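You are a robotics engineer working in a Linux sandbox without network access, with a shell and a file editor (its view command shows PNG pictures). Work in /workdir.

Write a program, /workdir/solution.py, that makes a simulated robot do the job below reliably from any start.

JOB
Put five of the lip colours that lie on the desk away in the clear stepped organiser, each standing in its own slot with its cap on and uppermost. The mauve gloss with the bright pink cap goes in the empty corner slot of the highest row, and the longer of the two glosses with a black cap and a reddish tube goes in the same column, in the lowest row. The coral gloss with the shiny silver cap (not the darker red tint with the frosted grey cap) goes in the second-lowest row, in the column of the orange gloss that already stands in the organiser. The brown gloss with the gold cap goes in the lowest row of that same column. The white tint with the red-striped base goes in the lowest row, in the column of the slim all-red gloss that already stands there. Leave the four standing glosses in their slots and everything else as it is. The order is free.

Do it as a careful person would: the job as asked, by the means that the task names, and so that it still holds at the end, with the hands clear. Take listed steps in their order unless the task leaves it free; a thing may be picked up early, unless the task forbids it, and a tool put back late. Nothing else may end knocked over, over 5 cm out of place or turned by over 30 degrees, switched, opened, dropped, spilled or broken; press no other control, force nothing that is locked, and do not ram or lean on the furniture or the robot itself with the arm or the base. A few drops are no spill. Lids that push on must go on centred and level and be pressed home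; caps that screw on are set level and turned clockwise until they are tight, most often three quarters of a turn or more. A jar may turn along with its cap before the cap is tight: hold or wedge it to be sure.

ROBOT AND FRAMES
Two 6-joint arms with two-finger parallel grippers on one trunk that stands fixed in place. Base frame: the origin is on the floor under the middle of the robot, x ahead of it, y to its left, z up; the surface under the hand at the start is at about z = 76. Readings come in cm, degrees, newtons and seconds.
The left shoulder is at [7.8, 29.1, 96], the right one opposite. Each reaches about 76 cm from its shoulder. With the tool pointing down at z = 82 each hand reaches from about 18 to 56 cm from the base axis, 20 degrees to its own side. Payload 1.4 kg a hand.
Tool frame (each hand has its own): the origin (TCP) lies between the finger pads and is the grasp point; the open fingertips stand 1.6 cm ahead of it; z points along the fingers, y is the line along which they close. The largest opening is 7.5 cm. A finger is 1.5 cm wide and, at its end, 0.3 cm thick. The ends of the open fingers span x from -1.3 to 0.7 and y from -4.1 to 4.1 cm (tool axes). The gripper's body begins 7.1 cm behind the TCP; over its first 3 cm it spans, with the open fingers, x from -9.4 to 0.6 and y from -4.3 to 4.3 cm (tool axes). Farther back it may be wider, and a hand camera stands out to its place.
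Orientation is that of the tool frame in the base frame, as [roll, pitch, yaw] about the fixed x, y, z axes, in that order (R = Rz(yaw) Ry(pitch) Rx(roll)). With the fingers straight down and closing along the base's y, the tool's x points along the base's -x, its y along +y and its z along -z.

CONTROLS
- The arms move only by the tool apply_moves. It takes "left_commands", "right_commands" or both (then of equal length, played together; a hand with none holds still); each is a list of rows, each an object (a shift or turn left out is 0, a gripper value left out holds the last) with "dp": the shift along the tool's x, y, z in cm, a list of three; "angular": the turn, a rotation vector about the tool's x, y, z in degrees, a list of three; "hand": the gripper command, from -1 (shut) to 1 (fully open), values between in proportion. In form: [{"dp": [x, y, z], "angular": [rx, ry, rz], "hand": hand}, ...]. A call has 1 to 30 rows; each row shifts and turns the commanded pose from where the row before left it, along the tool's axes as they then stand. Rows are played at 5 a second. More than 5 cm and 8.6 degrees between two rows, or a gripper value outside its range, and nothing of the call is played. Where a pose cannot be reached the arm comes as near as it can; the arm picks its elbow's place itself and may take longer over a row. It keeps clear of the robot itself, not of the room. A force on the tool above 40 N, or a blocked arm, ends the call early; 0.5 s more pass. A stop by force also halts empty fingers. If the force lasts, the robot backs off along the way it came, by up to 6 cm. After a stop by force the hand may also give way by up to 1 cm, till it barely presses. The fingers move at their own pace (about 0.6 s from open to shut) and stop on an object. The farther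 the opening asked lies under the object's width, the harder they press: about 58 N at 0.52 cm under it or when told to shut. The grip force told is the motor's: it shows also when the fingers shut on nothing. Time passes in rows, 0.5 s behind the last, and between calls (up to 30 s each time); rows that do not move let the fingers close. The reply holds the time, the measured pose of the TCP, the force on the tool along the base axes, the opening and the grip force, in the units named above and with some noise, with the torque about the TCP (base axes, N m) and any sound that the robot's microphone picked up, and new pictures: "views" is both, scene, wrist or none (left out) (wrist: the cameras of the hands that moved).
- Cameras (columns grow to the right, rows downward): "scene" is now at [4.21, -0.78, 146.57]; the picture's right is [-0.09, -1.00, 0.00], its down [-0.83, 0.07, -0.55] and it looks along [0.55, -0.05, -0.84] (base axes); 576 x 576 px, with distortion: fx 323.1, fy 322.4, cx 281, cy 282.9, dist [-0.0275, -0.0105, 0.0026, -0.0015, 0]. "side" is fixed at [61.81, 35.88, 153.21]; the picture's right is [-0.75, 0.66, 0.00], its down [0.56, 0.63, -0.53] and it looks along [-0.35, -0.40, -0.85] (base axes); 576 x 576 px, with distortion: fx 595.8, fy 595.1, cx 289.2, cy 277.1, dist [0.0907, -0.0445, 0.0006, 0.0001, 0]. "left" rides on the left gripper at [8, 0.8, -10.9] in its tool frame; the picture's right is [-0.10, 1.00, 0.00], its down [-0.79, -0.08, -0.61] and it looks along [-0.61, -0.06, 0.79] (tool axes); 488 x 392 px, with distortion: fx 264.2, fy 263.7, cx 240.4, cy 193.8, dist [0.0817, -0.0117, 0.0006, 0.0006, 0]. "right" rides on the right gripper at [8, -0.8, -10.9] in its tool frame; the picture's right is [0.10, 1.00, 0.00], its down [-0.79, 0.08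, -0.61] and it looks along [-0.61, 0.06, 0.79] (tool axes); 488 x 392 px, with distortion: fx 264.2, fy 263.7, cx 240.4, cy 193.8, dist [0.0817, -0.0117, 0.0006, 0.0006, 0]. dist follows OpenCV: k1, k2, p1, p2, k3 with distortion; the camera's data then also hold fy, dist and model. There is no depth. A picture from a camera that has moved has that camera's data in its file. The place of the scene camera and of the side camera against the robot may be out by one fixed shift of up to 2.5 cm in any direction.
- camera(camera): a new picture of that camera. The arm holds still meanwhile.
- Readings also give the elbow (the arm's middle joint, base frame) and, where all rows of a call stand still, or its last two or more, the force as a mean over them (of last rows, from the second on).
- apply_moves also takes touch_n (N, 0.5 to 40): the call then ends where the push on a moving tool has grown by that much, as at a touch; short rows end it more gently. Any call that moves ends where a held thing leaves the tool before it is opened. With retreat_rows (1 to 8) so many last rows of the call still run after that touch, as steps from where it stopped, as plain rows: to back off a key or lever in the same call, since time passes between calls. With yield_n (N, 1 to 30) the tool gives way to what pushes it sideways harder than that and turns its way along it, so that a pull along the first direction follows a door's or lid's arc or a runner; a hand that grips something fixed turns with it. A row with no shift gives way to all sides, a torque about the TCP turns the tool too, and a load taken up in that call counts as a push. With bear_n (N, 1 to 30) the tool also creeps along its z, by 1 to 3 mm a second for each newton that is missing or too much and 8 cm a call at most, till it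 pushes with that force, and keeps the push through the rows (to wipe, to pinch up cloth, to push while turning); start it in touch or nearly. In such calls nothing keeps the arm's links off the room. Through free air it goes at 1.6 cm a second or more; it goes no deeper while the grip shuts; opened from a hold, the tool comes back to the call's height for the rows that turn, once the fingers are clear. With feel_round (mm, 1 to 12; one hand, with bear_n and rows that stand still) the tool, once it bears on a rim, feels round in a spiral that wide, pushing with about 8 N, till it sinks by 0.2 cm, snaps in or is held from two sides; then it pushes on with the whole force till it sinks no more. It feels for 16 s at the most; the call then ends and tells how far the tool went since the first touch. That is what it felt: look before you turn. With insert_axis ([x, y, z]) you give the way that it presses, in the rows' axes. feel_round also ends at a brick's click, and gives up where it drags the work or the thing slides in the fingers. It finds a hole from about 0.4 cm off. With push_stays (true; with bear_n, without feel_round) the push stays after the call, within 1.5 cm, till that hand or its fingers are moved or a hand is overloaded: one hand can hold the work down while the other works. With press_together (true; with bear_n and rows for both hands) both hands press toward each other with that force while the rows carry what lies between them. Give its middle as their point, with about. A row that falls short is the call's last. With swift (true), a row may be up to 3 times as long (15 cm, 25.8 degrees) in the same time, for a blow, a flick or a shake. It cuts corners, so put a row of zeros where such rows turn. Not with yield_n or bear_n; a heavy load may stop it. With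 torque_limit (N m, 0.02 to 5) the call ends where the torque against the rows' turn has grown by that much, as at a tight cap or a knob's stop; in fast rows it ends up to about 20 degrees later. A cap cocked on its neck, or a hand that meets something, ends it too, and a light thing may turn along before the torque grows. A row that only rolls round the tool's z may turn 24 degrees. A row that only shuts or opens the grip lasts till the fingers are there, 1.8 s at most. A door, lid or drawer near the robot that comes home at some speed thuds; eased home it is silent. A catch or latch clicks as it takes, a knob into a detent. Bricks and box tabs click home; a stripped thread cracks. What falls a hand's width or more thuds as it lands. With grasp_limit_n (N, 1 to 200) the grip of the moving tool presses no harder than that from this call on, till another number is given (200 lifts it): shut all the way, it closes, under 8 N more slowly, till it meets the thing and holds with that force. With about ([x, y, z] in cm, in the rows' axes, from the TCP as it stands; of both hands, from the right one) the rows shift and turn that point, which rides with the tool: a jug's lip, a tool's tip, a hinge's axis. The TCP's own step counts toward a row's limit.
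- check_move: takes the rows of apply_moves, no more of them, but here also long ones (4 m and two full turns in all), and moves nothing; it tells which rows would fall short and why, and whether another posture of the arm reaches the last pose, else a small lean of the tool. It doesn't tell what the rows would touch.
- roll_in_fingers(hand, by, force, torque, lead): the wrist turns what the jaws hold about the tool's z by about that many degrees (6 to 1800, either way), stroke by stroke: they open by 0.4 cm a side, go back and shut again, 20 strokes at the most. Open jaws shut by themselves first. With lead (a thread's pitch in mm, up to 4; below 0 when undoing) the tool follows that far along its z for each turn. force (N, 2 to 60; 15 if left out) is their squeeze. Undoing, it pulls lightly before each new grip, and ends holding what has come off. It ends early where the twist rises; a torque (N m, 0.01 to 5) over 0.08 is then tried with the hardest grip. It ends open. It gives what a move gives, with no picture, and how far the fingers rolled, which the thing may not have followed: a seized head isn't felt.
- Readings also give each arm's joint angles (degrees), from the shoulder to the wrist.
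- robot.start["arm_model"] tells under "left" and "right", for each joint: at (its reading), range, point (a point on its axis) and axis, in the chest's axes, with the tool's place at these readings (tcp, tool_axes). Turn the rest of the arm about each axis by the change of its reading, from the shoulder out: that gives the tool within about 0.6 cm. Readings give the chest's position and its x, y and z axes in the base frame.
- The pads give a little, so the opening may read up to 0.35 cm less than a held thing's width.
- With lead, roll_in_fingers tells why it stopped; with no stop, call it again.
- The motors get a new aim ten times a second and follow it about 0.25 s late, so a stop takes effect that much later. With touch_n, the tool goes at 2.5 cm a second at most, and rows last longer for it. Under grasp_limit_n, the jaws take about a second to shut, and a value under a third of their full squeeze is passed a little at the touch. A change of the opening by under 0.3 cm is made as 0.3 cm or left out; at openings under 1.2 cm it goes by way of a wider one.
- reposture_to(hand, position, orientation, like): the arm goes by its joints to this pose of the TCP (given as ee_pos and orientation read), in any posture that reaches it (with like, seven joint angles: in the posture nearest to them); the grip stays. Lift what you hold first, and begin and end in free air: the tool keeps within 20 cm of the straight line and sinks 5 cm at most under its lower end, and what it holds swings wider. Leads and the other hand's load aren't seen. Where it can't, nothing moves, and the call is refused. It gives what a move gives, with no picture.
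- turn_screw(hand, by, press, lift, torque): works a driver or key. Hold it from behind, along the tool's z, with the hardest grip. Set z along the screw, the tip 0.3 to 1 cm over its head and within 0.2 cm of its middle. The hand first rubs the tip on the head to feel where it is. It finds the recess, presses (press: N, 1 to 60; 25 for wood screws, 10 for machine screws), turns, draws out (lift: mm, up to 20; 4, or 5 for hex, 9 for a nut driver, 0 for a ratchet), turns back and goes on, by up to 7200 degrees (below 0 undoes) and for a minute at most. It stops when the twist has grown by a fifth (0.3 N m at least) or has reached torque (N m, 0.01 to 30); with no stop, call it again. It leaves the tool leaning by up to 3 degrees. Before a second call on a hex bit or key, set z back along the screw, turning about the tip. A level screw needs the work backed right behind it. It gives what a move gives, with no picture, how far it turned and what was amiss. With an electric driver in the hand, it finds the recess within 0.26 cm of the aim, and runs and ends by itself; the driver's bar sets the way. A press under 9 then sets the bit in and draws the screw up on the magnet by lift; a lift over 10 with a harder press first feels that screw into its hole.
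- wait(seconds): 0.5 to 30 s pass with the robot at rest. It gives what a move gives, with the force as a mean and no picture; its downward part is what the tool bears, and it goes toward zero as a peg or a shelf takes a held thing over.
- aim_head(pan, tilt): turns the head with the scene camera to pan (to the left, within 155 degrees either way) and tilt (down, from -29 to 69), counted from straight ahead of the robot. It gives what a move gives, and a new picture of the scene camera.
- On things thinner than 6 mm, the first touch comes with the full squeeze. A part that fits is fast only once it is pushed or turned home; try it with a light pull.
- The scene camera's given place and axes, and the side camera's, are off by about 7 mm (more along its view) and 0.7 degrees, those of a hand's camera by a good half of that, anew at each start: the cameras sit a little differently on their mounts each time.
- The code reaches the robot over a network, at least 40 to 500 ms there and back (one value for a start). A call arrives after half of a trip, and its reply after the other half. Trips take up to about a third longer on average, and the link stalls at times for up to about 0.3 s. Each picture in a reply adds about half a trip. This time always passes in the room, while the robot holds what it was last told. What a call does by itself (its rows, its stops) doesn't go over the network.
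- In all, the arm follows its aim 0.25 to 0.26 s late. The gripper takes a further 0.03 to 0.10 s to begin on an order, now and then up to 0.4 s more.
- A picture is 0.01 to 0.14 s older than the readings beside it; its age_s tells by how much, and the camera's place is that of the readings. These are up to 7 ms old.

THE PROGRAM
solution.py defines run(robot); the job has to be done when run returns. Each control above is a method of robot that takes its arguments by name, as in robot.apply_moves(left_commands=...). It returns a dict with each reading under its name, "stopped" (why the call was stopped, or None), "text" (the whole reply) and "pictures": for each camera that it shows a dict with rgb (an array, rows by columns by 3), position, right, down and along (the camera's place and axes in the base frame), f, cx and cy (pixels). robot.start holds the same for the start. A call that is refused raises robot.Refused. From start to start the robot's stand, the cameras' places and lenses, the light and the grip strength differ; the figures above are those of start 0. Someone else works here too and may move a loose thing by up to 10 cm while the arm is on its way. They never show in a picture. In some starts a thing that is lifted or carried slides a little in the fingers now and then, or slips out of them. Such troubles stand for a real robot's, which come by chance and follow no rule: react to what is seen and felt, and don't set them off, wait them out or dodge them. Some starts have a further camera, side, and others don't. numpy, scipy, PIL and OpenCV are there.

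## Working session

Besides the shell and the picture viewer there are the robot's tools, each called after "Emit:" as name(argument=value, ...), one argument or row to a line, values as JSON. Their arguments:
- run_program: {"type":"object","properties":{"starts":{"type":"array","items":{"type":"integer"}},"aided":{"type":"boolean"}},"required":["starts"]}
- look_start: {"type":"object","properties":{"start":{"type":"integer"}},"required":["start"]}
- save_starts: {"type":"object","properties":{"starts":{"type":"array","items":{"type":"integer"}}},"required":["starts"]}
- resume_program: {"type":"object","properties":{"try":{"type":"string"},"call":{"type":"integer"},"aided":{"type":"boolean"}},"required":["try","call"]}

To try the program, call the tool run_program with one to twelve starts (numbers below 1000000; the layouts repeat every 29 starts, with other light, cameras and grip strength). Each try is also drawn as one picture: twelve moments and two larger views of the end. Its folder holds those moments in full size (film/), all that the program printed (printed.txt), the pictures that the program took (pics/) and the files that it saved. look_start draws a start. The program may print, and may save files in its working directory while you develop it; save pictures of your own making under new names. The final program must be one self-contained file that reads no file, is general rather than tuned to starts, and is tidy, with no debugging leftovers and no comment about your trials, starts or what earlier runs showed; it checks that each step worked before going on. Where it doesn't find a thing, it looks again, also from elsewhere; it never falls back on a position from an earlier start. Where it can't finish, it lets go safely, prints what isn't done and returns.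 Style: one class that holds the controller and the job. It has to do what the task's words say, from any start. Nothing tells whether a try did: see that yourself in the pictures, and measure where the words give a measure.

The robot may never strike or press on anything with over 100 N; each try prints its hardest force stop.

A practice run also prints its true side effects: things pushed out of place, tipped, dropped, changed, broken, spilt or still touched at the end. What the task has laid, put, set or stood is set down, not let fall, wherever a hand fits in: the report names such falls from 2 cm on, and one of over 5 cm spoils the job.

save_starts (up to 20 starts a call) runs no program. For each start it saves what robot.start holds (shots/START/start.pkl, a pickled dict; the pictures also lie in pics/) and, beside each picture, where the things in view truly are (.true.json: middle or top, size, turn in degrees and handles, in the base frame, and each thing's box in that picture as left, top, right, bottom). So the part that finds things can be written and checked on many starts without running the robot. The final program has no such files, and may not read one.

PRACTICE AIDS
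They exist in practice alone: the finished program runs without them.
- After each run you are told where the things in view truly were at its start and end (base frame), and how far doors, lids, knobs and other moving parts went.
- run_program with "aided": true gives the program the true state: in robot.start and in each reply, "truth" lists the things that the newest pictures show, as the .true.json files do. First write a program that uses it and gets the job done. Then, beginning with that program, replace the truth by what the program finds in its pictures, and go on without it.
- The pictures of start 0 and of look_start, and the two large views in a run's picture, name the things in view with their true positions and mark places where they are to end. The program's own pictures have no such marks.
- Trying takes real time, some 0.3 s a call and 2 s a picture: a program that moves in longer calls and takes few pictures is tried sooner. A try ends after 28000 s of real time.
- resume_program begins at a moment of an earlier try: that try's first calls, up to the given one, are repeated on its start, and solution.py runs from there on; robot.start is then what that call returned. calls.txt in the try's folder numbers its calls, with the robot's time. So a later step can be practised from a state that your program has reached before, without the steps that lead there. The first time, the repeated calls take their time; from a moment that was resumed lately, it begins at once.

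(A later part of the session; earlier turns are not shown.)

```bash
cd /workdir; cat dev/p3_tubes.py
```

```text
# ---------------------------------------------------------------- seeing the desk and the tubes

MAP_CORNER, MAP_STEP, MAP_SHAPE = np.array([10.0, -56.0]), 0.25, (290, 448)
# Where a tube is sampled from side to side, in radii, and how far its surface comes forward there.
ACROSS = np.float32([-1.55, -1.2, -0.8, -0.45, 0, 0.45, 0.8, 1.2, 1.55])
BULGE = np.sqrt(np.maximum(1 - ACROSS ** 2, 0))
EDGE_WEIGHTS = np.float32([1, 2, 2])
BARE, UPRIGHT_SLACK = np.float32([1, 0, 0]), 1.5


def level_grid(corner, step, shape, height):
    """Points at one height, with x growing down the rows and y along the columns."""
    return np.dstack([*(corner[:, None, None] + step * np.indices(shape)), np.full(shape, height)])


def desk_colour(image, step):
    """The bare desk's colour, as it changes smoothly under a picture taken from above."""
    small = cv2.resize(image, None, fx=2 * step, fy=2 * step, interpolation=cv2.INTER_AREA)
    grey = small.mean(2)
    colour = np.ones_like(small) * np.median(small[grey >= np.median(grey[grey > 0])], axis=0)
    for tolerance, width in ((0.4, 12), (0.15, 6), (0.08, 4)):
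        ratio = small / colour
        bare = ((abs(ratio.mean(2) - 1) < tolerance) & (np.ptp(ratio, axis=2) < 0.12 * ratio.mean(2)))
        bare = np.dstack([bare] * 3).astype(np.float32)
        colour = (blur(small * bare, width) + 0.01 * colour) / (blur(bare, width) + 0.01)
    return cv2.resize(colour, image.shape[1::-1])


def tones(ratio):
    """Brightness, red over green and blue over green of colours given as a share of the desk's."""
    grey = ratio.mean(-1)
    red, green, blue = np.moveaxis(ratio, -1, 0) / (grey + 0.3)
    return np.stack([grey, red - green, blue - green], -1)


def bare_desk(view, height):
    image = sample(view.rgb, project(view, level_grid(MAP_CORNER, MAP_STEP, MAP_SHAPE, height)))
    tone = tones(blur(image, 1.2) / desk_colour(image, MAP_STEP))
    return (np.abs(tone - [1, 0, 0]) < [0.16, 0.07, 0.07]).all(2).astype(np.uint8)


def clearance(bare, points, tube, margin):
    """Distance on the desk's map from these points to anything but this tube."""
    ends = np.round((tube[:, :2] - MAP_CORNER) / MAP_STEP).astype(int)[:, ::-1].tolist()
    bare = cv2.line(bare.copy(), *ends, 1, int(2 * margin / MAP_STEP))
    distance = cv2.distanceTransform(bare, cv2.DIST_L2, 5) * MAP_STEP
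    return sample(distance, (points[..., 1::-1] - MAP_CORNER[::-1]) / MAP_STEP)


def toned(view):
    """The view with each pixel's tone against the desk or wall round it, in place of its colour."""
    return view._replace(rgb=tones(blur(view.rgb, 0.8) / desk_colour(view.rgb, 0.1)).astype(np.float32))


def novelty(view, backdrop, point):
    """How surely each pixel shows something that is not in an earlier view of the things round this point."""
    eye, pixels = view.pose[:3, 3], np.dstack(np.indices(view.rgb.shape[:2])[::-1])
    before = sample(backdrop.rgb, project(backdrop, eye + np.linalg.norm(point - eye) * rays(view, pixels)))
    now, before = blur(view.rgb, 1.2) + 8, blur(before, 1.2) + 8
    before *= np.median(now / before, axis=(0, 1))
    ratio = np.log(now / np.clip(now, cv2.erode(before, None), cv2.dilate(before, None)))
    return np.clip(blur(np.ptp(ratio, axis=2) / 0.1 + np.abs(ratio.mean(2)) / 0.3, 1.5) - 0.3, 0, 1)[..., None]


def likeness(tone, band, slack=1.0):
    return np.exp(-0.5 * (((tone - np.float32(band.tone)) / np.float32(band.spread) / slack) ** 2).sum(-1))


def tube_evidence(view, gloss, tubes, slack=1.0):
    """For each guess, the share of the gloss's length that shows its colour between two edges."""
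    tubes = np.float32(tubes)
    axis = unit(tubes[:, 1] - tubes[:, 0])
    across = unit(np.cross(axis, np.float32(view.pose[:3, 3]) - tubes[:, 0]))
    outline = ACROSS[:, None] * across[:, None] + BULGE[:, None] * np.cross(across, axis)[:, None]
    evidence = 0.0
    for band in (gloss.body, gloss.cap):
        count = int((band.end - band.start) / 0.4)
        step = (band.end - band.start) / count
        stations = band.start + step * (np.arange(-2, count + 2, dtype=np.float32) + 0.5)
        middles = tubes[:, :1] + stations[:, None] * axis[:, None]
        tone = sample(view.rgb, project(view, middles[:, :, None] + band.radius * outline[:, None]))
        contrast = sum(np.abs(tone[:, :, inner] - tone[:, :, outer]) @ EDGE_WEIGHTS
                       for inner, outer in (([2, 6], [1, 7]), ([3, 5], [0, 8])))
        edges = np.sqrt((contrast / (contrast + 0.35)).prod(-1))
        shown = likeness(tone[:, :, 3:6].mean(2), band, slack) * edges
        evidence = evidence + step * shown @ np.r_[-0.7, -1, 2, 1.7, np.ones(count - 4), 1.7, 2, -1, -0.7]
    return evidence / (gloss.length + 2.7)


def climb(score, guesses, step, random):
    """The best of these guesses after rounds of ever smaller random changes, and its score."""
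    for shrink in 0.7 ** np.arange(9):
        best = guesses[np.argsort(-score(guesses))[:20]]
        guesses = np.r_[best, best.repeat(15, 0) + shrink * step * random.normal(size=(300, len(step)))]
    scores = score(guesses)
    return guesses[scores.argmax()], scores.max()


def find_lying(view, gloss, height, allowed, random):
    """Where the gloss most likely lies, among the points that allowed(points) admits, and the evidence."""
    def tubes(guesses):
        axis = np.c_[np.cos(guesses[:, 2]), np.sin(guesses[:, 2]), np.zeros(len(guesses))]
        ends = np.array([0, gloss.length]) - (gloss.body.start + gloss.body.end) / 2
        return np.c_[guesses[:, :2], np.full(len(guesses), height)][:, None] + ends[:, None] * axis[:, None]

    view, grid = toned(view), level_grid(MAP_CORNER, MAP_STEP, MAP_SHAPE, height)
    alike = blur(likeness(sample(view.rgb, project(view, grid)), gloss.body), 1.5)
    ridge = (alike - blur(alike, 5)) * (alike >= cv2.dilate(alike, None) - 0.02) * allowed(grid)
    places = grid.reshape(-1, 3)[np.argsort(-ridge.ravel())[:300:2], :2]
    guesses = np.array([[x, y, yaw] for x, y in places for yaw in np.radians(range(0, 360, 12))])
    best, evidence = climb(lambda guesses: tube_evidence(view, gloss, tubes(guesses)), guesses,
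                           np.array([0.5, 0.5, 0.08]), random)
    return tubes(best[None])[0], evidence


def axis_rays(view, band, tube):
    """Rays midway between the two edges of a roughly known tube, all along this band, and their weights."""
    axis, eye = axis_of(tube), view.pose[:3, 3]
    across, steps = band.radius * unit(np.cross(axis, eye - tube[0])), np.linspace(-2, 2, 41)
    middles = tube[0] + np.linspace(band.start + 0.3, min(band.end - 0.3, 5.4), 16)[:, None] * axis
    tone = cv2.blur(sample(view.rgb, project(view, middles[:, None] + steps[:, None] * across)), (1, 3))
    slope = np.sqrt(np.abs(np.gradient(tone, axis=1)) @ EDGE_WEIGHTS)
    paired = sum(slope[:, 14 - half:27 - half] * slope[:, 14 + half:27 + half] for half in (9, 10, 11))
    peak = np.maximum(paired - 0.7 * paired.max(1, keepdims=True), 1e-9)
    middles += (peak @ steps[14:27] / peak.sum(1))[:, None] * across
    return unit(middles - eye), likeness(tone[:, 15:26].mean(1), band, 2.5) * np.minimum(paired.max(1) / 0.2, 1)


def isolated(view, backdrop, point):
    """The toned view with all that an earlier one shows too wiped away."""
    return view._replace(rgb=BARE + novelty(view, backdrop, point) * (toned(view).rgb - BARE))


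def find_upright(views, gloss, frame, pivot, spread, random):
    """Where these toned views show a tube that is expected along the frame's z, and each one's evidence.

    The frame's origin is pivot above the tube's bottom; it may turn (x, y) and shift by about spread.
    """
    def tubes(changes):
        axes = Rotation.from_rotvec(changes[:, :2] @ np.eye(2, 3)).apply(UP)
        return carry(frame, changes[:, None, 2:] + np.array([[-pivot], [gloss.length - pivot]]) * axes[:, None])

    def evidence(changes):
        return np.array([tube_evidence(view, gloss, tubes(changes), UPRIGHT_SLACK) for view in views])

    def score(changes):
        return np.sqrt(np.maximum(evidence(changes), 0)).sum(0) - 0.004 * ((changes / spread) ** 2).sum(1)

    def misses(change):
        tube, sideways = tubes(change[None])[0], []
        for view, (lines, weights) in zip(views, seen):
            ends = tube - view.pose[:3, 3]
            sideways.append(weights * (lines @ unit(np.cross(*ends))) * np.linalg.norm(ends[0]) / 0.08)
        return np.hstack([*sideways, change / usual, (change[4] - rough[4]) / 0.05])

    guesses = spread * random.uniform(-2.5, 2.5, (5000, 5)) * (random.random((5000, 5)) < 0.65)
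    usual = np.minimum(spread, [0.035, 0.035, 0.25, 0.25, 0.4])
    change = rough = climb(score, guesses, usual, random)[0]
    for _ in range(3):
        seen = [axis_rays(view, gloss.body, tubes(change[None])[0]) for view in views]
        change = least_squares(misses, change, loss="soft_l1", x_scale=spread).x
    return tubes(change[None])[0], evidence(change[None])[:, 0]


def standing_evidence(views, gloss, slots):
    """For each slot, the evidence in these toned views of the organiser that the gloss stands in it."""
    ring = [np.zeros(3), *map(heading, np.radians(range(0, 360, 60)))]
    stances = np.array([[0.25 * foot, 0.25 * foot + gloss.length * unit(UP + 0.06 * lean)] for foot in ring for lean in ring])
    return np.array([sum(tube_evidence(view, gloss, slot_floor(*slot) + stances, UPRIGHT_SLACK) for view in views).max()
                     for slot in slots]) / len(views)
```

```bash
cd /workdir; head -c 28000 dev/p4_job.py
```

```text
# ---------------------------------------------------------------- the job

class Setback(Exception):
    """A step did not work; the job looks again and tries anew."""


class LipColourJob:
    """Controller of both arms, running estimate of where things are, and the job itself."""

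    def __init__(self, robot):
        self.robot, self.readings = robot, robot.start
        chest = make_pose(np.array(robot.start["chest axes"]).T, robot.start["chest position"])
        self.arms = {hand: build_arm(robot.start["arm_model"][hand], chest) for hand in HANDS}
        self.mounts = {hand: np.linalg.inv(self.read_pose(hand)) @ view_of(robot.start["pictures"][hand]).pose
                       for hand in HANDS}
        self.random = np.random.default_rng(0)
        self.state = self.covariance = None
        self.reset_estimate()
        self.located = False
        self.slots, self.landmarks, self.taken_from = {}, {}, {}
        self.bare = self.surveyed = self.backdrop = None

    # ------------------------------------------------------------ where things are

    def reset_estimate(self):
        """Know only that the joints' offsets largely cancel at the fingertips, midway in each arm's range."""
        spread = np.r_[OFFSET_SPREAD, OFFSET_SPREAD, SWAY_SPREAD, SWAY_SPREAD, HEAD_SPREAD, RACK_SPREAD, DESK_SPREAD]
        self.state, self.covariance = np.zeros(len(spread)), np.diag(spread ** 2)
        self.state[DESK] = DESK_HEIGHT
        for hand, arm in self.arms.items():
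            pose = make_pose(tool_axes(0, np.pi / 2), [35, SIDE[hand] * 15, DESK_HEIGHT + 5])
            joints = inverse(arm, pose)
            self.learn(lambda state: (forward(arm, joints + state[OFFSETS[hand]]) - pose)[:3, 3], 0.6)

    def read_pose(self, hand):
        roll, pitch, yaw = np.radians(self.readings[hand + "_orientation"])
        return make_pose(rot([0, 0, yaw]) @ rot([0, pitch, 0]) @ rot([roll, 0, 0]), self.readings[hand + "_ee_pos"])

    def joints(self, hand):
        return inverse(self.arms[hand], self.read_pose(hand))

    def opening(self, hand):
        return self.readings[hand + "_opening"]

    def tool_pose(self, hand, state=None):
        """Where the tool truly is, as far as the estimate knows."""
        state = self.state if state is None else state
        return forward(self.arms[hand], self.joints(hand) + state[OFFSETS[hand]]) @ nudge(state[SWAY[hand]])

    def joints_for(self, hand, pose):
        """The joint readings at which the tool truly has this pose."""
        swayless = pose @ np.linalg.inv(nudge(self.state[SWAY[hand]]))
        return inverse(self.arms[hand], swayless) - self.state[OFFSETS[hand]]

    def room(self, hand, *poses):
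        """Degrees that the arm has to spare at the hardest of these poses."""
        arm, offsets = self.arms[hand], self.state[OFFSETS[hand]]
        return min(room_left(arm, joints + part) for joints in (self.joints_for(hand, pose) for pose in poses)
                   for part in (0, offsets))

    def rack_pose(self, state=None):
        state = self.state if state is None else state
        x, y, yaw = state[RACK]
        return make_pose(rot(yaw * UP), [x, y, state[DESK]])

    def placed(self, camera, view, state=None):
        """The view with its camera where the estimate puts it."""
        state = self.state if state is None else state
        if camera in HANDS:
            return view._replace(pose=self.tool_pose(camera, state) @ self.mounts[camera])
        return view._replace(pose=shift(state[HEAD][3:]) @ view.pose @ make_pose(rot(state[HEAD][:3]), 0))

    def from_rack(self, camera, view, state=None):
        """The view with its camera placed in the organiser's frame."""
        return view._replace(pose=np.linalg.inv(self.rack_pose(state)) @ self.placed(camera, view, state).pose)

    def learn(self, misses, spread):
        """Kalman update with misses(state), which should be zero to within spread."""
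        state, before = self.state, np.linalg.inv(self.covariance)
        for count in range(4):
            miss, slope = jacobian(lambda x: misses(x) / spread, state, 1e-5)
            weight = 1 / (1 + miss ** 2) if count and len(miss) > 6 else np.ones(len(miss))
            after = np.linalg.inv(before + slope.T @ (slope * weight[:, None]))
            state = state - after @ (slope.T @ (weight * miss) + before @ (state - self.state))
        self.state, self.covariance = state, (after + after.T) / 2

    def loosen(self, hand, keep):
        """Let what is known of the tool's sway fade."""
        part = SWAY[hand]
        self.state[part] *= keep
        self.covariance[part] *= keep
        self.covariance[:, part] *= keep
        self.covariance[part, part] += np.diag((1 - keep ** 2) * SWAY_SPREAD ** 2)

    def expect_nudge(self):
        self.covariance[RACK, RACK] += np.diag(RACK_NUDGE ** 2)

    def picture(self, camera):
        """A new picture; a hand's is taken once its arm has come to rest."""
        for _ in range(5 if camera in HANDS else 0):
            before = self.joints(camera)
            self.readings = self.robot.wait(seconds=0.5)
            if np.abs(self.joints(camera) - before).max() < 0.003:
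                break
        return view_of(self.robot.camera(camera=camera)["pictures"][camera])

    def register(self, camera, view, first=False):
        """Correct the estimate by the organiser's rims in this picture; False if they aren't where expected.

        In a camera's first picture they may be anywhere.
        """
        curves, tone, guess = curvature(view), toned(view), self.from_rack(camera, view)

        def strays(fit):
            return not first and np.linalg.norm(carry(guess.pose @ np.linalg.inv(fit.pose), RIM_MIDDLE) - RIM_MIDDLE) > 1.4

        def merit(fit):
            standing = sum(standing_evidence([tone._replace(pose=fit.pose)], gloss, [slot])[0]
                           for gloss, slot in self.landmarks.items())
            return rim_evidence(fit, curves)[0] + 0.4 * standing - 0.05 * strays(fit)

        states = self.random.multivariate_normal(self.state, 1.5 * self.covariance, 600 if first else 150,
                                                 check_valid="ignore")
        best = search_rims([guess] + [self.from_rack(camera, view, state) for state in states], curves, 20,
                           LOOSE_FIT if first else CLOSE_FIT, merit)
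        evidence, share = rim_evidence(best, curves)
        if share < 0.5 or evidence < (0.2 if first else 0.1) or strays(best):
            return False
        found = nearest_rims(best, curves, 2)
        if camera in HANDS:
            self.loosen(camera, 0.96)
        self.learn(lambda state: rim_misses(self.from_rack(camera, view, state), found) * np.sqrt(found[2]), 1.5)
        return True

    def see_organiser(self, hand):
        """A picture of this hand's in which the organiser shows where it is expected."""
        for _ in range(2):
            view = self.picture(hand)
            if self.register(hand, view):
                return view
        self.located = False
        raise Setback("the organiser is no longer where it was")

    # ------------------------------------------------------------ moving

    def play(self, hand, rows, **options):
        before = self.joints(hand)
        for first in range(0, len(rows), 30):
            try:
                self.readings = self.robot.apply_moves(**{hand + "_commands": rows[first:first + 30]}, **options)
            except self.robot.Refused as refusal:
                raise Setback(f"a move of the {hand} arm was refused ({refusal})") from refusal
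            if self.readings["stopped"]:
                break
        self.loosen(hand, np.exp(-np.linalg.norm(self.joints(hand) - before) / 1.5))
        if self.readings["stopped"]:
            raise Setback(f"the {hand} arm {self.readings['stopped']}")

    def move(self, hand, *goals, pace=3.0, opening=None):
        """Take the tool along straight lines through these poses, by up to pace per row."""
        arm, pose, aims = self.arms[hand], self.tool_pose(hand), [self.read_pose(hand)]
        for goal in goals:
            step = np.linalg.inv(pose) @ goal
            count = int(max(np.linalg.norm(step[:3, 3]), np.degrees(np.linalg.norm(rotvec(step))) / 2) / pace) + 1
            for share in np.arange(1, count + 1) / count:
                joints = self.joints_for(hand, between(pose, goal, share))
                aims.append(forward(arm, np.clip(joints, *(arm.limits + [0.03, -0.03]).T)))
            pose = goal
        rows = [row for start, end in zip(aims, aims[1:]) for row in rows_between(start, end)]
        if opening is not None:
            rows[0]["hand"] = 2 * opening / FULL_OPENING - 1
        self.play(hand, rows + [STILL])

    def lift(self, hand, height, pace=1.0):
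        self.move(hand, shift(height * UP) @ self.tool_pose(hand), pace=pace)

    def settle(self, hand, goal, point=PAD):
        """Go to a pose and take up what friction leaves short, till this point of the tool is there."""
        for _ in range(4):
            self.move(hand, goal, pace=1.5)
            if np.linalg.norm(carry(goal, point) - carry(self.tool_pose(hand), point)) < 0.25:
                break

    def steer(self, hand, point, way):
        """Move a point of the tool a short way; its level part goes by the two joints that stick least."""
        arm, used = self.arms[hand], np.eye(6)[[0, 3]]
        joints = inverse(arm, shift(way[2] * UP) @ self.read_pose(hand))
        _, slope = jacobian(lambda turn: carry(forward(arm, joints + turn @ used), point)[:2], np.zeros(2))
        aim = forward(arm, joints + np.linalg.solve(slope, way[:2]) @ used)
        self.play(hand, rows_between(self.read_pose(hand), aim) + [STILL])

    def touch_down(self, hand):
        """Let the tool sink until it bears lightly on something."""
        for count in (14, 6, 6, 6, 6, 6):
            pose = self.tool_pose(hand)
            self.play(hand, [STILL] * count, bear_n=2, insert_axis=(-UP @ pose[:3, :3]).tolist())
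            if pose[2, 3] - self.tool_pose(hand)[2, 3] < 0.08:
                return
        raise Setback(f"the {hand} hand felt nothing below it")

    def set_fingers(self, hand, opening, **options):
        self.play(hand, [{"hand": 2 * opening / FULL_OPENING - 1}, STILL], **options)

    def overhead(self, x, y, yaw=0.0):
        """Tool pose that points down from well above this place on the desk."""
        return make_pose(tool_axes(yaw, np.pi / 2), [x, y, self.state[DESK] + 22])

    def park_pose(self, hand):
        return self.overhead(22, SIDE[hand] * 40, SIDE[hand] * 0.35)

    def travel(self, hand, goal):
        """Open an empty hand and take it to a pose, well above the things on the desk while it goes far."""
        pose, height = self.tool_pose(hand), self.state[DESK] + 10
        far = np.linalg.norm((goal - pose)[:2, 3]) > 6
        over = [shift((height - end[2, 3]) * UP) @ end for end in (pose, goal) if far and end[2, 3] < height]
        self.move(hand, *over, goal, opening=FULL_OPENING)

    def park(self, *hands):
        for hand in hands:
            if np.linalg.norm((self.park_pose(hand) - self.tool_pose(hand))[:3, 3]) > 3:
                self.travel(hand, self.park_pose(hand))

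    # ------------------------------------------------------------ getting to know the place

    def calibrate_mount(self, hand):
        """Shift the hand's camera on its mount so that it sees the fingertips where they are."""
        for inward in (0, 4, -4):
            self.travel(hand, shift([0, -SIDE[hand] * inward, 0]) @ self.park_pose(hand))
            view, tips = self.picture(hand)._replace(pose=self.mounts[hand]), fingertips(self.opening(hand))[:2]
            seen = np.array([find_fingertip(view, pixel) for pixel in project(view, tips)])
            fit = least_squares(lambda x: (project(view, tips - x) - seen).ravel(), np.zeros(3))
            if np.abs(fit.fun).max() < 1.5 and np.linalg.norm(fit.x) < 2.5:
                self.mounts[hand] = shift(fit.x) @ self.mounts[hand]
                return

    def spot_organiser(self):
        """Find the organiser roughly, turning the head if need be; gives the head's picture."""
        for pan, tilt in ((0, 55), (12, 50), (-12, 50)):
            view = view_of(self.robot.aim_head(pan=pan, tilt=tilt)["pictures"]["scene"])
            curves = curvature(view)
            poses = [make_pose(rot(yaw * UP), [x, y, self.state[DESK]]) for x, y, yaw in
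                     itertools.product(range(38, 85, 7), range(-35, 36, 7), np.radians(range(-30, 31, 3)))]
            best = search_rims([view._replace(pose=np.linalg.inv(pose) @ view.pose) for pose in poses], curves, 14,
                               LOOSE_FIT, lambda fit: rim_evidence(fit, curves))
            if rim_evidence(best, curves)[0] > 0.2:
                found = nearest_rims(best, curves, 2)
                pose = view.pose @ np.linalg.inv(best.pose)
                self.state[RACK] = least_squares(
                    lambda x: found[2] * rim_misses(view._replace(pose=np.linalg.inv(
                        make_pose(rot(x[2] * UP), [x[0], x[1], self.state[DESK]])) @ view.pose), found),
                    [*pose[:2, 3], yaw_of(pose[:, 0])]).x
                return view
        raise Setback("the organiser is not in sight")

    def viewpoint(self, hand, target, yaw, dip, distance):
        """Tool pose from which the camera looks at the target, so many degrees inward and down."""
        yaw, dip = np.radians([-SIDE[hand] * yaw, dip])
        for farther in range(0, 24, 2):
            eye = target - (distance + farther) * tool_axes(yaw, dip)[:, 2]
            axes = tool_axes(yaw, dip + np.radians(20))
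            pose = make_pose(axes, eye - axes @ self.mounts[hand][:3, 3])
            if self.room(hand, pose) > 8:
                return pose
        raise Setback(f"the {hand} hand can't look at the organiser")

    def calibrate_arm(self, hand):
        """Learn the arm's joint offsets from several views of the organiser, which it gives."""
        views = []
        for way in ((25, 40, 32), (50, 30, 28), (10, 28, 24)):
            self.travel(hand, self.viewpoint(hand, carry(self.rack_pose(), RIM_MIDDLE), *way))
            view = self.picture(hand)
            if self.register(hand, view, first=not views):
                views.append(toned(self.from_rack(hand, view)))
        self.park(hand)
        if len(views) < 2:
            raise Setback(f"the {hand} hand can't make out the organiser")
        return views

    def choose_slots(self, views):
        """Work out each gloss's slot from the glosses that stand in the organiser already."""
        landmarks = {}
        for gloss in (ORANGE, ALL_RED):
            evidence = standing_evidence(views, gloss, SLOTS)
            if evidence.max() < 0.25:
                raise Setback(f"the {gloss.name} is not to be seen in the organiser")
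            landmarks[gloss] = SLOTS[evidence.argmax()]
        corners = [(ROWS - 1, 0), (ROWS - 1, COLUMNS - 1)]
        corner = corners[standing_evidence(views, ANY_TUBE, corners).argmin()]
        orange, red = landmarks[ORANGE][1], landmarks[ALL_RED][1]
        if len({corner[1], orange, red}) < 3:
            raise Setback("the organiser's columns are not clear")
        self.landmarks = landmarks
        self.slots = {PINK: corner, LONG_RED: (0, corner[1]), CORAL: (1, orange), BROWN: (0, orange), WHITE: (0, red)}

    def locate_organiser(self):
        """Find the organiser and tie both arms and the head to it."""
        self.park(*HANDS)
        self.reset_estimate()
        head_view = self.spot_organiser()
        views = [view for hand in HANDS for view in self.calibrate_arm(hand)]
        if not self.slots:
            self.choose_slots(views)
        self.register("scene", head_view, first=True)
        self.located = True

    # ------------------------------------------------------------ finding a lying tube

    def off_organiser(self, points):
        """Whether these points of the desk are clear of the organiser and of what it hides."""
        x, y, _ = np.moveaxis(carry(np.linalg.inv(self.rack_pose()), points), -1, 0)
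        return (x < WALL_X[0]) | (np.abs(y) > WALL_Y[0] + 0.2 * (x - WALL_X[0]))

    def spot(self, view, gloss, allowed):
        return find_lying(view, gloss, self.state[DESK] + gloss.radius, allowed, self.random)

    def find(self, gloss):
        """Map the bare desk and find the gloss on it: from the head or, if in doubt, from the hands."""
        self.park(*HANDS)
        view = self.placed("scene", self.picture("scene"))
        self.bare = bare_desk(view, self.state[DESK])
        tube, evidence = self.spot(view, gloss, self.off_organiser)
        if evidence > 0.38:
            return tube
        finds = []
        for hand in HANDS:
            for x, y in ((28, 38), (40, 30), (40, 8), (28, 12)):
                self.travel(hand, self.overhead(x, SIDE[hand] * y))
                finds.append(self.spot(self.placed(hand, self.picture(hand)), gloss, self.off_organiser))
            self.park(hand)
        tube, evidence = max(finds, key=lambda found: found[1])
        if evidence < 0.4:
            raise Setback(f"the {gloss.name} is nowhere to be seen")
        return tube

    def look_down(self, hand, gloss, tube, within):
        """The lying tube as the hand sees it from close by."""
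        found, evidence = self.spot(self.placed(hand, self.picture(hand)), gloss,
                                    lambda points: np.linalg.norm(points - tube.mean(0), axis=-1) < 8)
        if evidence < 0.38 or np.linalg.norm(found - tube, axis=1).max() > within:
            raise Setback(f"the {gloss.name} is no longer where it was")
        return found

    def clearance(self, points, gloss):
        """Distance from each of these points to anything on the desk but this gloss, seen from above."""
        return clearance(self.bare, points, self.surveyed, gloss.radius + 1.2)

    # ------------------------------------------------------------ picking up

    def grip_pose(self, gloss, tube, grip):
        """Tool pose with the fingers on both sides of a lying tube and their ends on the desk."""
        axis = axis_of(tube)
        axes = rot(grip.lean * axis) @ tool_axes(yaw_of(axis) + grip.turn, grip.dip)
        pose = make_pose(axes, tube[0] + grip.along * axis - axes @ PAD)
        return shift((self.state[DESK] - carry(pose, fingertips(2 * gloss.radius))[:, 2].min()) * UP) @ pose

    def reaches(self, hand, gloss, tube, grip):
        pose = self.grip_pose(gloss, tube, grip)
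        return self.room(hand, pose) > 5 and self.room(hand, shift(LOOK_HEIGHTS[0] * UP) @ pose) > 3

    def holds(self, hand, gloss):
        return abs(self.opening(hand) - 2 * gloss.radius) < 0.5

    def pick(self, hand, gloss, tube, grip):
        """Take a lying tube and lift it a little; gives the tube in the tool's frame."""
        def gap(state):
            return carry(self.tool_pose(hand, state), fingertips(self.opening(hand)))[:, 2:].min(0) - state[DESK]

        for height in LOOK_HEIGHTS:
            self.travel(hand, shift(height * UP) @ self.grip_pose(gloss, tube, grip))
            tube = self.look_down(hand, gloss, tube, 0.5 * height)
        self.set_fingers(hand, 2 * gloss.radius + 1.8)
        self.settle(hand, shift(0.8 * UP) @ self.grip_pose(gloss, tube, grip))
        self.touch_down(hand)
        if gap(self.state) > 1.0:
            raise Setback(f"something is in the way beside the {gloss.name}")
        self.set_fingers(hand, 0.0, grasp_limit_n=GRIP_FORCE)
        held = carry(np.linalg.inv(self.tool_pose(hand)), tube + gap(self.state) * UP) * [1, 0, 1]
        self.learn(gap, 0.15)
        self.taken_from[hand] = self.tool_pose(hand)
        self.lift(hand, 2.5)
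        if not self.holds(hand, gloss):
            raise Setback(f"the fingers missed the {gloss.name}")
        return held

    def lay_down(self, hand, gloss, pose):
        """Bring the held tube down on the desk with the tool in this pose, and let go of it."""
        self.move(hand, shift(2.5 * UP) @ pose, pace=2.0)
        self.settle(hand, shift(1.2 * UP) @ pose)
        self.touch_down(hand)
        self.set_fingers(hand, 2 * gloss.radius + 1.0)
        self.lift(hand, 4.0, 1.5)

    def slanted_grip(self, hand, gloss):
        """The grip, as slanted as the arm's reach allows, with which the tube can be stood in its slot."""
        tube = lying_tube(gloss, self.state[DESK] * UP + gloss.radius * UP, 0.0)
        for slant in np.radians(range(35, 21, -2)):
            grip = Grip(gloss.grip, np.pi / 2 + slant, 0.0, 0.0)
            held = carry(np.linalg.inv(self.grip_pose(gloss, tube, grip)), tube)
            if self.can_insert(hand, gloss, held, 6):
                return grip
        return None

    def is_ready(self, hand, gloss, tube, grip):
        """Whether the slanted grip is in reach here, with bare desk under the gripper's low body."""
        if not self.reaches(hand, gloss, tube, grip):
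            return False
        return self.clearance(carry(self.grip_pose(gloss, tube, grip), UNDERSIDE), gloss).min() > 1.5

    def upright_grips(self, gloss, tube):
        """Grips from above, those first that have room for the fingers and tilt the least."""
        def cost(grip):
            fingers = carry(self.grip_pose(gloss, tube, grip), fingertips(2 * gloss.radius + 1.8))
            cramped = max(0.0, 1.0 - self.clearance(fingers, gloss).min())
            return cramped + abs(grip.dip - np.pi / 2) + 2 * abs(grip.lean) + 0.05 * abs(grip.along - gloss.length / 2)

        return sorted(itertools.starmap(Grip, itertools.product(
            gloss.length / 2 + np.array([0, -1.5, 1.5]), np.radians([90, 80, 70, 60]), (0.0, np.pi),
            np.radians([0, -10, 10, -20, 20]))), key=cost)

    def spots(self, hand, gloss):
        """Tubes lying on bare desk, those first that lie best for this hand's slanted grip."""
        places = np.array(list(itertools.product(range(26, 47, 4), range(-33, 40, 4), range(-130, 230, 20))), float)
        places = places[np.linalg.norm((places - [30, 27, 50]) / [1, 1, 3], axis=1).argsort()]
        places *= [1, SIDE[hand], SIDE[hand]]
        tubes = np.array([lying_tube(gloss, np.array([x, y, self.state[DESK] + gloss.radius]), np.radians(yaw))
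                          for x, y, yaw in places])
        return tubes[self.clearance(np.linspace(tubes[:, 0], tubes[:, 1], 5), gloss).min(0) > 3.5]

    def lay_out(self, placer, gloss, tube, slanted):
        """Move the tube to a spot where it is ready for the slanted grip, or else toward one."""
        ways = [(hand, grip) for grip in self.upright_grips(gloss, tube) for hand in (placer, OTHER[placer])
                if self.reaches(hand, gloss, tube, grip)]
        ways = sorted(ways[:8], key=lambda way: way[0] != placer)
        spots = self.spots(placer, gloss)
        ready = [spot for spot in spots[:60] if self.is_ready(placer, gloss, spot, slanted)]
        for (hand, grip), spot in itertools.chain(itertools.product(ways, ready),
                                                  ((way, spot) for spot in spots for way in ways)):
            if self.reaches(hand, gloss, spot, grip):
                self.park(OTHER[hand])
                self.pick(hand, gloss, tube, grip)
                self.lay_down(hand, gloss, self.grip_pose(gloss, spot, grip))
                return spot
        raise Setback(f"the {gloss.name} is out of reach")

    # ------------------------------------------------------------ putting in

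    def slot_floor(self, gloss):
        return carry(self.rack_pose(), slot_floor(*self.slots[gloss]))

    def rim_heights(self, gloss):
        """How far the slot's front and back rims stand above its floor."""
        row = self.slots[gloss][0]
        return RIM_Z[row:row + 2] - FLOOR_Z[row]

    def standing_pose(self, hand, gloss, held, height):
        """Tool pose that holds the tube upright with its bottom this high over its slot's floor."""
        bottom, axis = self.slot_floor(gloss) + height * UP, axis_of(held)
        axes = tool_axes(yaw_of(bottom - self.arms[hand].points[0]), np.arctan2(-axis[2], -axis[0]))
        axes = rot(np.cross(axes @ axis, UP)) @ axes
        return make_pose(axes, bottom - axes @ held[0])

    def hover_pose(self, hand, gloss, held):
        return self.standing_pose(hand, gloss, held, self.rim_heights(gloss)[1] + HOVER)

    def can_insert(self, hand, gloss, held, spare):
        """Whether the arm reaches all the way down, with its camera above the things on the desk."""
        high, low = self.hover_pose(hand, gloss, held), self.standing_pose(hand, gloss, held, 0.0)
        return self.room(hand, high, low) > spare and (low @ self.mounts[hand])[2, 3] > self.state[DESK] + 4.5

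    def bottom_miss(self, hand, gloss, held):
        """From the middle of the slot's floor to the held tube's bottom."""
        return carry(self.tool_pose(hand), held[0]) - self.slot_floor(gloss)

    def watch(self, hand, gloss):
        """Bring this hand's camera to where it sees the slot from the side, and keep its picture."""
        self.travel(hand, self.viewpoint(hand, self.slot_floor(gloss) + 3.0 * UP, 48, 30, 29))
        self.backdrop = self.from_rack(hand, self.see_organiser(hand))

    def shows_in_slot(self, view, gloss):
        return standing_evidence([toned(view)], gloss, [self.slots[gloss]])[0] > 0.3

    def sight_held(self, hand, gloss, held):
        """The held tube in the tool's frame, as its own hand's camera and the watching one see it."""
        axis = axis_of(held)
        pivot, across = (PAD - held[0]) @ axis, unit(np.cross([0, 1, 0], axis))
        expected = make_pose(np.c_[across, np.cross(axis, across), axis], held[0] + pivot * axis)
        for _ in range(2):
            side, own = self.see_organiser(OTHER[hand]), self.picture(hand)
            if not self.holds(hand, gloss):
                raise Setback(f"the {gloss.name} has slipped out of the fingers")
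            self.register(hand, own)
            tool = np.linalg.inv(self.rack_pose()) @ self.tool_pose(hand)
            views = [toned(self.from_rack(hand, own)),
                     isolated(self.from_rack(OTHER[hand], side), self.backdrop, carry(tool, held[0]))]
            tube, evidence = find_upright(views, gloss, tool @ expected, pivot, SLIP_SPREAD, self.random)
            if evidence.min() > 0.18:
                return carry(np.linalg.inv(tool), tube)
        raise Setback(f"the {gloss.name} is not to be seen between the fingers")

    def line_up(self, hand, gloss, held):
        """Hold the tube upright over its slot, as both hands see it; gives the tube in the tool's frame."""
        for _ in range(4):
            held = self.sight_held(hand, gloss, held)
            if not self.can_insert(hand, gloss, held, 2):
                raise Setback(f"the {gloss.name} has slid too far in the fingers")
            hover = self.hover_pose(hand, gloss, held)
            if np.abs(carry(hover, held) - carry(self.tool_pose(hand), held))[:, :2].max() < 0.7:
                return held
            self.settle(hand, hover, held[0])
        raise Setback(f"the {gloss.name} would not line up with its slot")

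    def lower(self, hand, gloss, held, height, patience):
        """Steer the tube's bottom down to this height over the floor; False if something holds it up."""
        stalled = 0
        while (miss := self.bottom_miss(hand, gloss, held))[2] > height + 0.1:
            step = min(0.4, miss[2] - height + 0.05)
            self.steer(hand, held[0], np.r_[-0.6 * miss[:2], -step])
            stalled = max(0, stalled + step - (miss - self.bottom_miss(hand, gloss, held))[2] - 0.03)
            if stalled > patience:
                return False
        return True

    def insert(self, hand, gloss, held):
        """Carry the held tube to its slo
```

```bash
cd /workdir; tail -c +28001 dev/p4_job.py; cat dev/devwrap.py; cat dev/build.sh
```

```text
t and lower it to the slot's floor."""
        front, back = self.rim_heights(gloss)
        hover = self.hover_pose(hand, gloss, held)
        self.move(hand, shift(1.5 * UP - 6.0 * heading(yaw_of(hover[:3, 2]))) @ hover, pace=2.0)
        self.register(hand, self.picture(hand))
        self.move(hand, self.hover_pose(hand, gloss, held), pace=1.5)
        for _ in range(4):
            held = self.line_up(hand, gloss, held)
            self.lower(hand, gloss, held, back + 0.6, 2.5)
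            held = self.sight_held(hand, gloss, held)
            centred = np.linalg.norm(self.bottom_miss(hand, gloss, held)[:2]) < 0.45
            if centred and self.lower(hand, gloss, held, front - 0.9, 0.7):
                self.lower(hand, gloss, held, 0.0, 0.4)
                return
            self.expect_nudge()
            self.lift(hand, back + HOVER + 0.5 - self.bottom_miss(hand, gloss, held)[2])
        raise Setback(f"the {gloss.name} would not go into its slot")

    def let_go(self, hand, gloss):
        self.set_fingers(hand, 2 * gloss.radius + 1.0)
        pose = self.tool_pose(hand)
        back = -heading(yaw_of(pose[:3, 2]))
        self.move(hand, shift(3.0 * back + 1.0 * UP) @ pose, shift(8.0 * back + 6.0 * UP) @ pose, pace=1.0)
        self.expect_nudge()

    # ------------------------------------------------------------ the job

    def choose_hand(self, gloss):
        """The hand that comes at the slot from outside the organiser, if it reaches, and its slanted grip."""
        leftward = self.slot_floor(gloss)[1] + 3 * slot_floor(*self.slots[gloss])[1]
        for hand in HANDS if leftward > 0 else HANDS[::-1]:
            if grip := self.slanted_grip(hand, gloss):
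                return hand, grip
        raise Setback(f"the slot for the {gloss.name} is out of reach")

    def is_put_away(self, gloss):
        hand, _ = self.choose_hand(gloss)
        self.park(hand)
        self.watch(OTHER[hand], gloss)
        return self.shows_in_slot(self.backdrop, gloss)

    def attempt(self, gloss):
        """Find the gloss, lay it ready, take it at a slant and stand it in its slot."""
        tube = self.surveyed = self.find(gloss)
        hand, grip = self.choose_hand(gloss)
        for _ in range(3):
            if not self.is_ready(hand, gloss, tube, grip):
                tube = self.lay_out(hand, gloss, tube, grip)
        if not self.is_ready(hand, gloss, tube, grip):
            raise Setback(f"there is no room to take the {gloss.name} at a slant")
        self.watch(OTHER[hand], gloss)
        self.insert(hand, gloss, self.pick(hand, gloss, tube, grip))
        self.let_go(hand, gloss)
        if not self.shows_in_slot(self.from_rack(OTHER[hand], self.see_organiser(OTHER[hand])), gloss):
            raise Setback(f"the {gloss.name} does not show in its slot")

    def free(self, hand, gloss):
        """Draw the hand up and back, and lay a tube that it still holds where that was taken."""
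        if self.opening(hand) > FULL_OPENING - 1:
            return
        pose = self.tool_pose(hand)
        if pose[2, 2] > -0.9 and pose[2, 0] < 0:
            raised = shift(max(2.0, self.state[DESK] + 16 - pose[2, 3]) * UP) @ pose
            self.move(hand, raised, shift(-6.0 * heading(yaw_of(pose[:3, 2]))) @ raised, pace=1.5)
        else:
            self.lift(hand, 3.0, 1.5)
        if self.holds(hand, gloss):
            self.move(hand, shift(6.0 * UP) @ self.taken_from[hand], pace=2.0)
            self.lay_down(hand, gloss, self.taken_from[hand])
        self.set_fingers(hand, FULL_OPENING)

    def persist(self, step, tries):
        """Do step(count) till it passes without a setback; False if it never does."""
        for count in range(tries):
            try:
                step(count)
                return True
            except Setback as setback:
                print(f"Setback: {setback}.")
        return False

    def put_away(self, gloss):
        def step(count):
            for hand in HANDS:
                self.free(hand, gloss)
            if not self.located:
                self.locate_organiser()
            if not (count and self.is_put_away(gloss)):
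                self.attempt(gloss)

        done = self.persist(step, 8)
        if not done:
            for hand in HANDS:
                self.persist(lambda _: self.free(hand, gloss), 3)
        return done

    def run(self):
        for hand in HANDS:
            self.persist(lambda _: self.calibrate_mount(hand), 2)
        undone = [gloss.name for gloss in GLOSSES if not self.put_away(gloss)]
        self.persist(lambda _: self.park(*HANDS), 3)
        print("Not put away: " + "; ".join(undone) if undone else "All five lip colours stand in their slots.")


def run(robot):
    LipColourJob(robot).run()


# ================= DEV ONLY
import pickle, sys, time, traceback
np.set_printoptions(precision=2, suppress=True, linewidth=220)
NAMES = {PINK: 'pink-cap lip gloss', LONG_RED: 'long red black-cap lip gloss', CORAL: 'silver-cap lip gloss',
         BROWN: 'gold-cap lip gloss', WHITE: 'red-striped lip tint'}
BODY = {PINK: 9.2, LONG_RED: 6.8, CORAL: 6.4, BROWN: 5.2, WHITE: 3.7}


EVID, _find_upright = [], find_upright


def find_upright(*a):
    tube, e = _find_upright(*a); EVID.append(e); return tube, e


class Spy:
    def __init__(s, robot, job):
        s._r, s._j, s.start, s.Refused, s.n = robot, job, robot.start, robot.Refused, 0

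    def __getattr__(s, name):
        def call(**k):
            r = getattr(s._r, name)(**k); s.n += 1; j = s._j
            if 'truth' in r and r.get('pictures'):
                j.truth = r['truth']; j.track_rack()
            if name == 'apply_moves' and (not j.quiet or r['stopped']):
                h = 'left' if 'left_commands' in k else 'right'
                j.say(f"#{s.n} t{r['time_s']:.0f} {h[0]} n{len(k[h + '_commands'])}", {a: b for a, b in k.items() if 'commands' not in a and a != 'insert_axis'} or '',
                      r[h + '_ee_pos'], 'F', r[h + '_contact_force'], 'o', r[h + '_opening'], r[h + '_grasp_force'], r['stopped'] or '',
                      [l for l in r['text'].split('\n') if 'sound' in l.lower() or 'heard' in l.lower()] or '')
            if name == 'aim_head':
                k = dict(camera='scene')
            if name in ('camera', 'aim_head'):
                j.shots.append(dict(cam=k['camera'], pic=r['pictures'][k['camera']], truth=r.get('truth'), call=s.n, tag=j.tag,
                                    read={a: b for a, b in j.readings.items() if a not in ('pictures', 'truth', 'text', 'arm_model')}))
            return r
        return call


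class Dev(LipColourJob):
    quiet, rack_true = False, None

    def __init__(s, robot):
        s.shots, s.out, s.truth, s.tag = [], open('log.txt', 'w'), None, ''
        super().__init__(Spy(robot, s))

    def say(s, *a):
        print(*a, file=s.out, flush=True)

    def note(s, shot, **k):
        shot.update(rack_true=s.rack_true, state=s.state.copy(), tools={h: s.tool_pose(h) for h in HANDS}, rack=s.rack_pose(), **k)
        shot['pose'] = s.placed(shot['cam'], view_of(shot['pic'])).pose

    def picture(s, camera):
        v = super().picture(camera); s.note(s.shots[-1]); return v

    def track_rack(s):
        T = {t['name']: t for t in s.truth}
        known = {'back row first slot': (3, 0), 'front row first slot': (0, 0), 'second row sixth slot': (1, 5), 'front row sixth slot': (0, 5), 'front row fourth slot': (0, 3)}
        P = [(slot_floor(*rc), T[n]['top'], T[n]['yaw']) for n, rc in known.items() if n in T]
        if P:
            A, B = np.array([p[0] for p in P]), np.array([p[1] for p in P]); yaw = np.radians(P[0][2] + 90)
            if len(P) > 2:
                a, b = A - A.mean(0), B - B.mean(0); yaw = np.arctan2(np.cross(a, b)[:, 2].sum(), (a * b)[:, :2].sum())
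            s.rack_true = make_pose(rot(yaw * UP), (B - A @ rot(yaw * UP).T).mean(0))

    def true_tube(s, gloss, truth=None):
        T = {t['name']: t for t in (truth or s.truth or [])}
        b, c = T.get(NAMES[gloss]), T.get(NAMES[gloss] + ' cap')
        if not b:
            return None
        a = unit(np.array(c['centre']) - b['centre']) if c else None
        if b['tilt'] == 90 and (a is None or abs(b['yaw'] + 90) < 1):
            a = heading(np.radians(b['yaw'] + 90))
        if a is None:
            return None
        return np.array(b['centre']) + np.outer([-BODY[gloss] / 2, gloss.length - BODY[gloss] / 2], a)

    def register(s, camera, view, first=False):
        g = s.from_rack(camera, view); t = time.time(); ok = super().register(camera, view, first); w = s.from_rack(camera, view)
        s.say(f'  pic{len(s.shots) - 1} reg', camera, 'first' if first else '', ok, np.round(rim_evidence(w, curvature(view)), 2), 'd', carry(np.linalg.inv(w.pose), RIM_MIDDLE) - carry(np.linalg.inv(g.pose), RIM_MIDDLE),
              np.degrees(rotvec(np.linalg.inv(g.pose) @ w.pose)), 'rack', s.state[RACK] * [1, 1, 57.3], '%.2f' % s.state[DESK],
              *(['off', np.degrees(s.state[OFFSETS[camera]]), 'sway', s.state[SWAY[camera]] * np.repeat([57.3, 1], 3)] if camera in HANDS else [s.state[HEAD] * np.repeat([57.3, 1], 3)]), '%.1fs' % (time.time() - t))
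        for shot in s.shots[::-1]:
            if shot['cam'] == camera:
                s.note(shot, registered=ok); break
        return ok

    def spot(s, view, gloss, allowed):
        tube, e = super().spot(view, gloss, allowed); t = s.true_tube(gloss); s.shots[-1].update(kind='survey' if s.shots[-1]['cam'] == 'scene' else 'down', found=tube, evidence=e)
        s.say(f'  pic{len(s.shots) - 1} spot', s.shots[-1]['cam'], 'e %.2f' % e, tube.mean(0), 'yaw %.0f' % np.degrees(yaw_of(axis_of(tube))), '' if t is None else f'err {(tube - t)[:, :2].ravel()}')
        return tube, e

    def sight_held(s, hand, gloss, held):
        new = super().sight_held(hand, gloss, held); t = s.true_tube(gloss)
        for shot in s.shots[-2:]: shot.update(kind='held', holder=hand, held=held, found=new)
        est = carry(np.linalg.inv(s.rack_pose()) @ s.tool_pose(hand), new)
        s.say('  held e', EVID[-1], new.ravel(), 'moved', (new - held)[0], 'turn %.1f' % np.degrees(np.cross(axis_of(held), axis_of(new))[1]), 'miss', est[0] - slot_floor(*s.slots[gloss]), 'lean', np.degrees(axis_of(est))[:2],
              '' if t is None or s.rack_true is None else f'err {(est - carry(np.linalg.inv(s.rack_true), t))[0]}')
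        return new

    def shows_in_slot(s, view, gloss):
        s.say('  in slot %.2f' % standing_evidence([toned(view)], gloss, [s.slots[gloss]])[0]); return super().shows_in_slot(view, gloss)

    def choose_slots(s, views):
        super().choose_slots(views); s.say('  slots', list(s.slots.values()))

    def persist(s, step, tries):
        def logged(count):
            try: step(count)
            except Setback as e:
                s.quiet = False; s.say('\n!!!!! setback', e, f'#{s.robot.n}'); raise
        return super().persist(logged, tries)

    def touch_down(s, hand):
        super().touch_down(hand)
        s.say('  touch: tips at', carry(s.tool_pose(hand), fingertips(s.opening(hand)))[:, 2], 'desk %.2f' % s.state[DESK])

    def steer(s, hand, point, way):
        s.quiet = True; super().steer(hand, point, way); s.quiet = False
        print(' ', carry(s.tool_pose(hand), point) - s.slot_floor(s.gloss), end='', file=s.out)

    def lower(s, *a):
        ok = super().lower(*a); s.say(' lower', ok, f'#{s.robot.n}'); return ok

    def settle(s, hand, goal, point=PAD):
        super().settle(hand, goal, point)
        s.say('  settled', carry(s.tool_pose(hand), point) - carry(goal, point), np.degrees(rotvec(np.linalg.inv(goal) @ s.tool_pose(hand))))

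    def put_away(s, gloss, *a):
        s.tag = NAMES[gloss]; s.gloss = gloss; s.say('=====', gloss.name); return super().put_away(gloss, *a)

#OVERRIDES


def run(robot):
    job = Dev(robot)
    try:
        job.run()
    except Exception:
        traceback.print_exc()
    for shot in job.shots:
        shot['pic'] = dict(shot['pic'], rgb=np.asarray(shot['pic']['rgb'], np.uint8))
    pickle.dump(dict(shots=job.shots, mounts=job.mounts), open('shots.pkl', 'wb'))
#!/bin/bash
# usage: build.sh [final | dev [overrides-file]]
cd /workdir
cat dev/p1_geom.py dev/p2_rack.py dev/p3_tubes.py dev/p4_job.py > solution.py
cp solution.py dev/core.py
if [ "$1" != final ]; then
python - "$2" <<'P'
import sys
s=open('dev/devwrap.py').read()
open('solution.py','a').write(s.replace('#OVERRIDES',open(sys.argv[1]).read() if sys.argv[1] else ''))
P
fi
python -c "import ast;ast.parse(open('solution.py').read())" && wc -l solution.py
```

```bash
cd /workdir; dev/build.sh dev
```

```text
1360 solution.py
```

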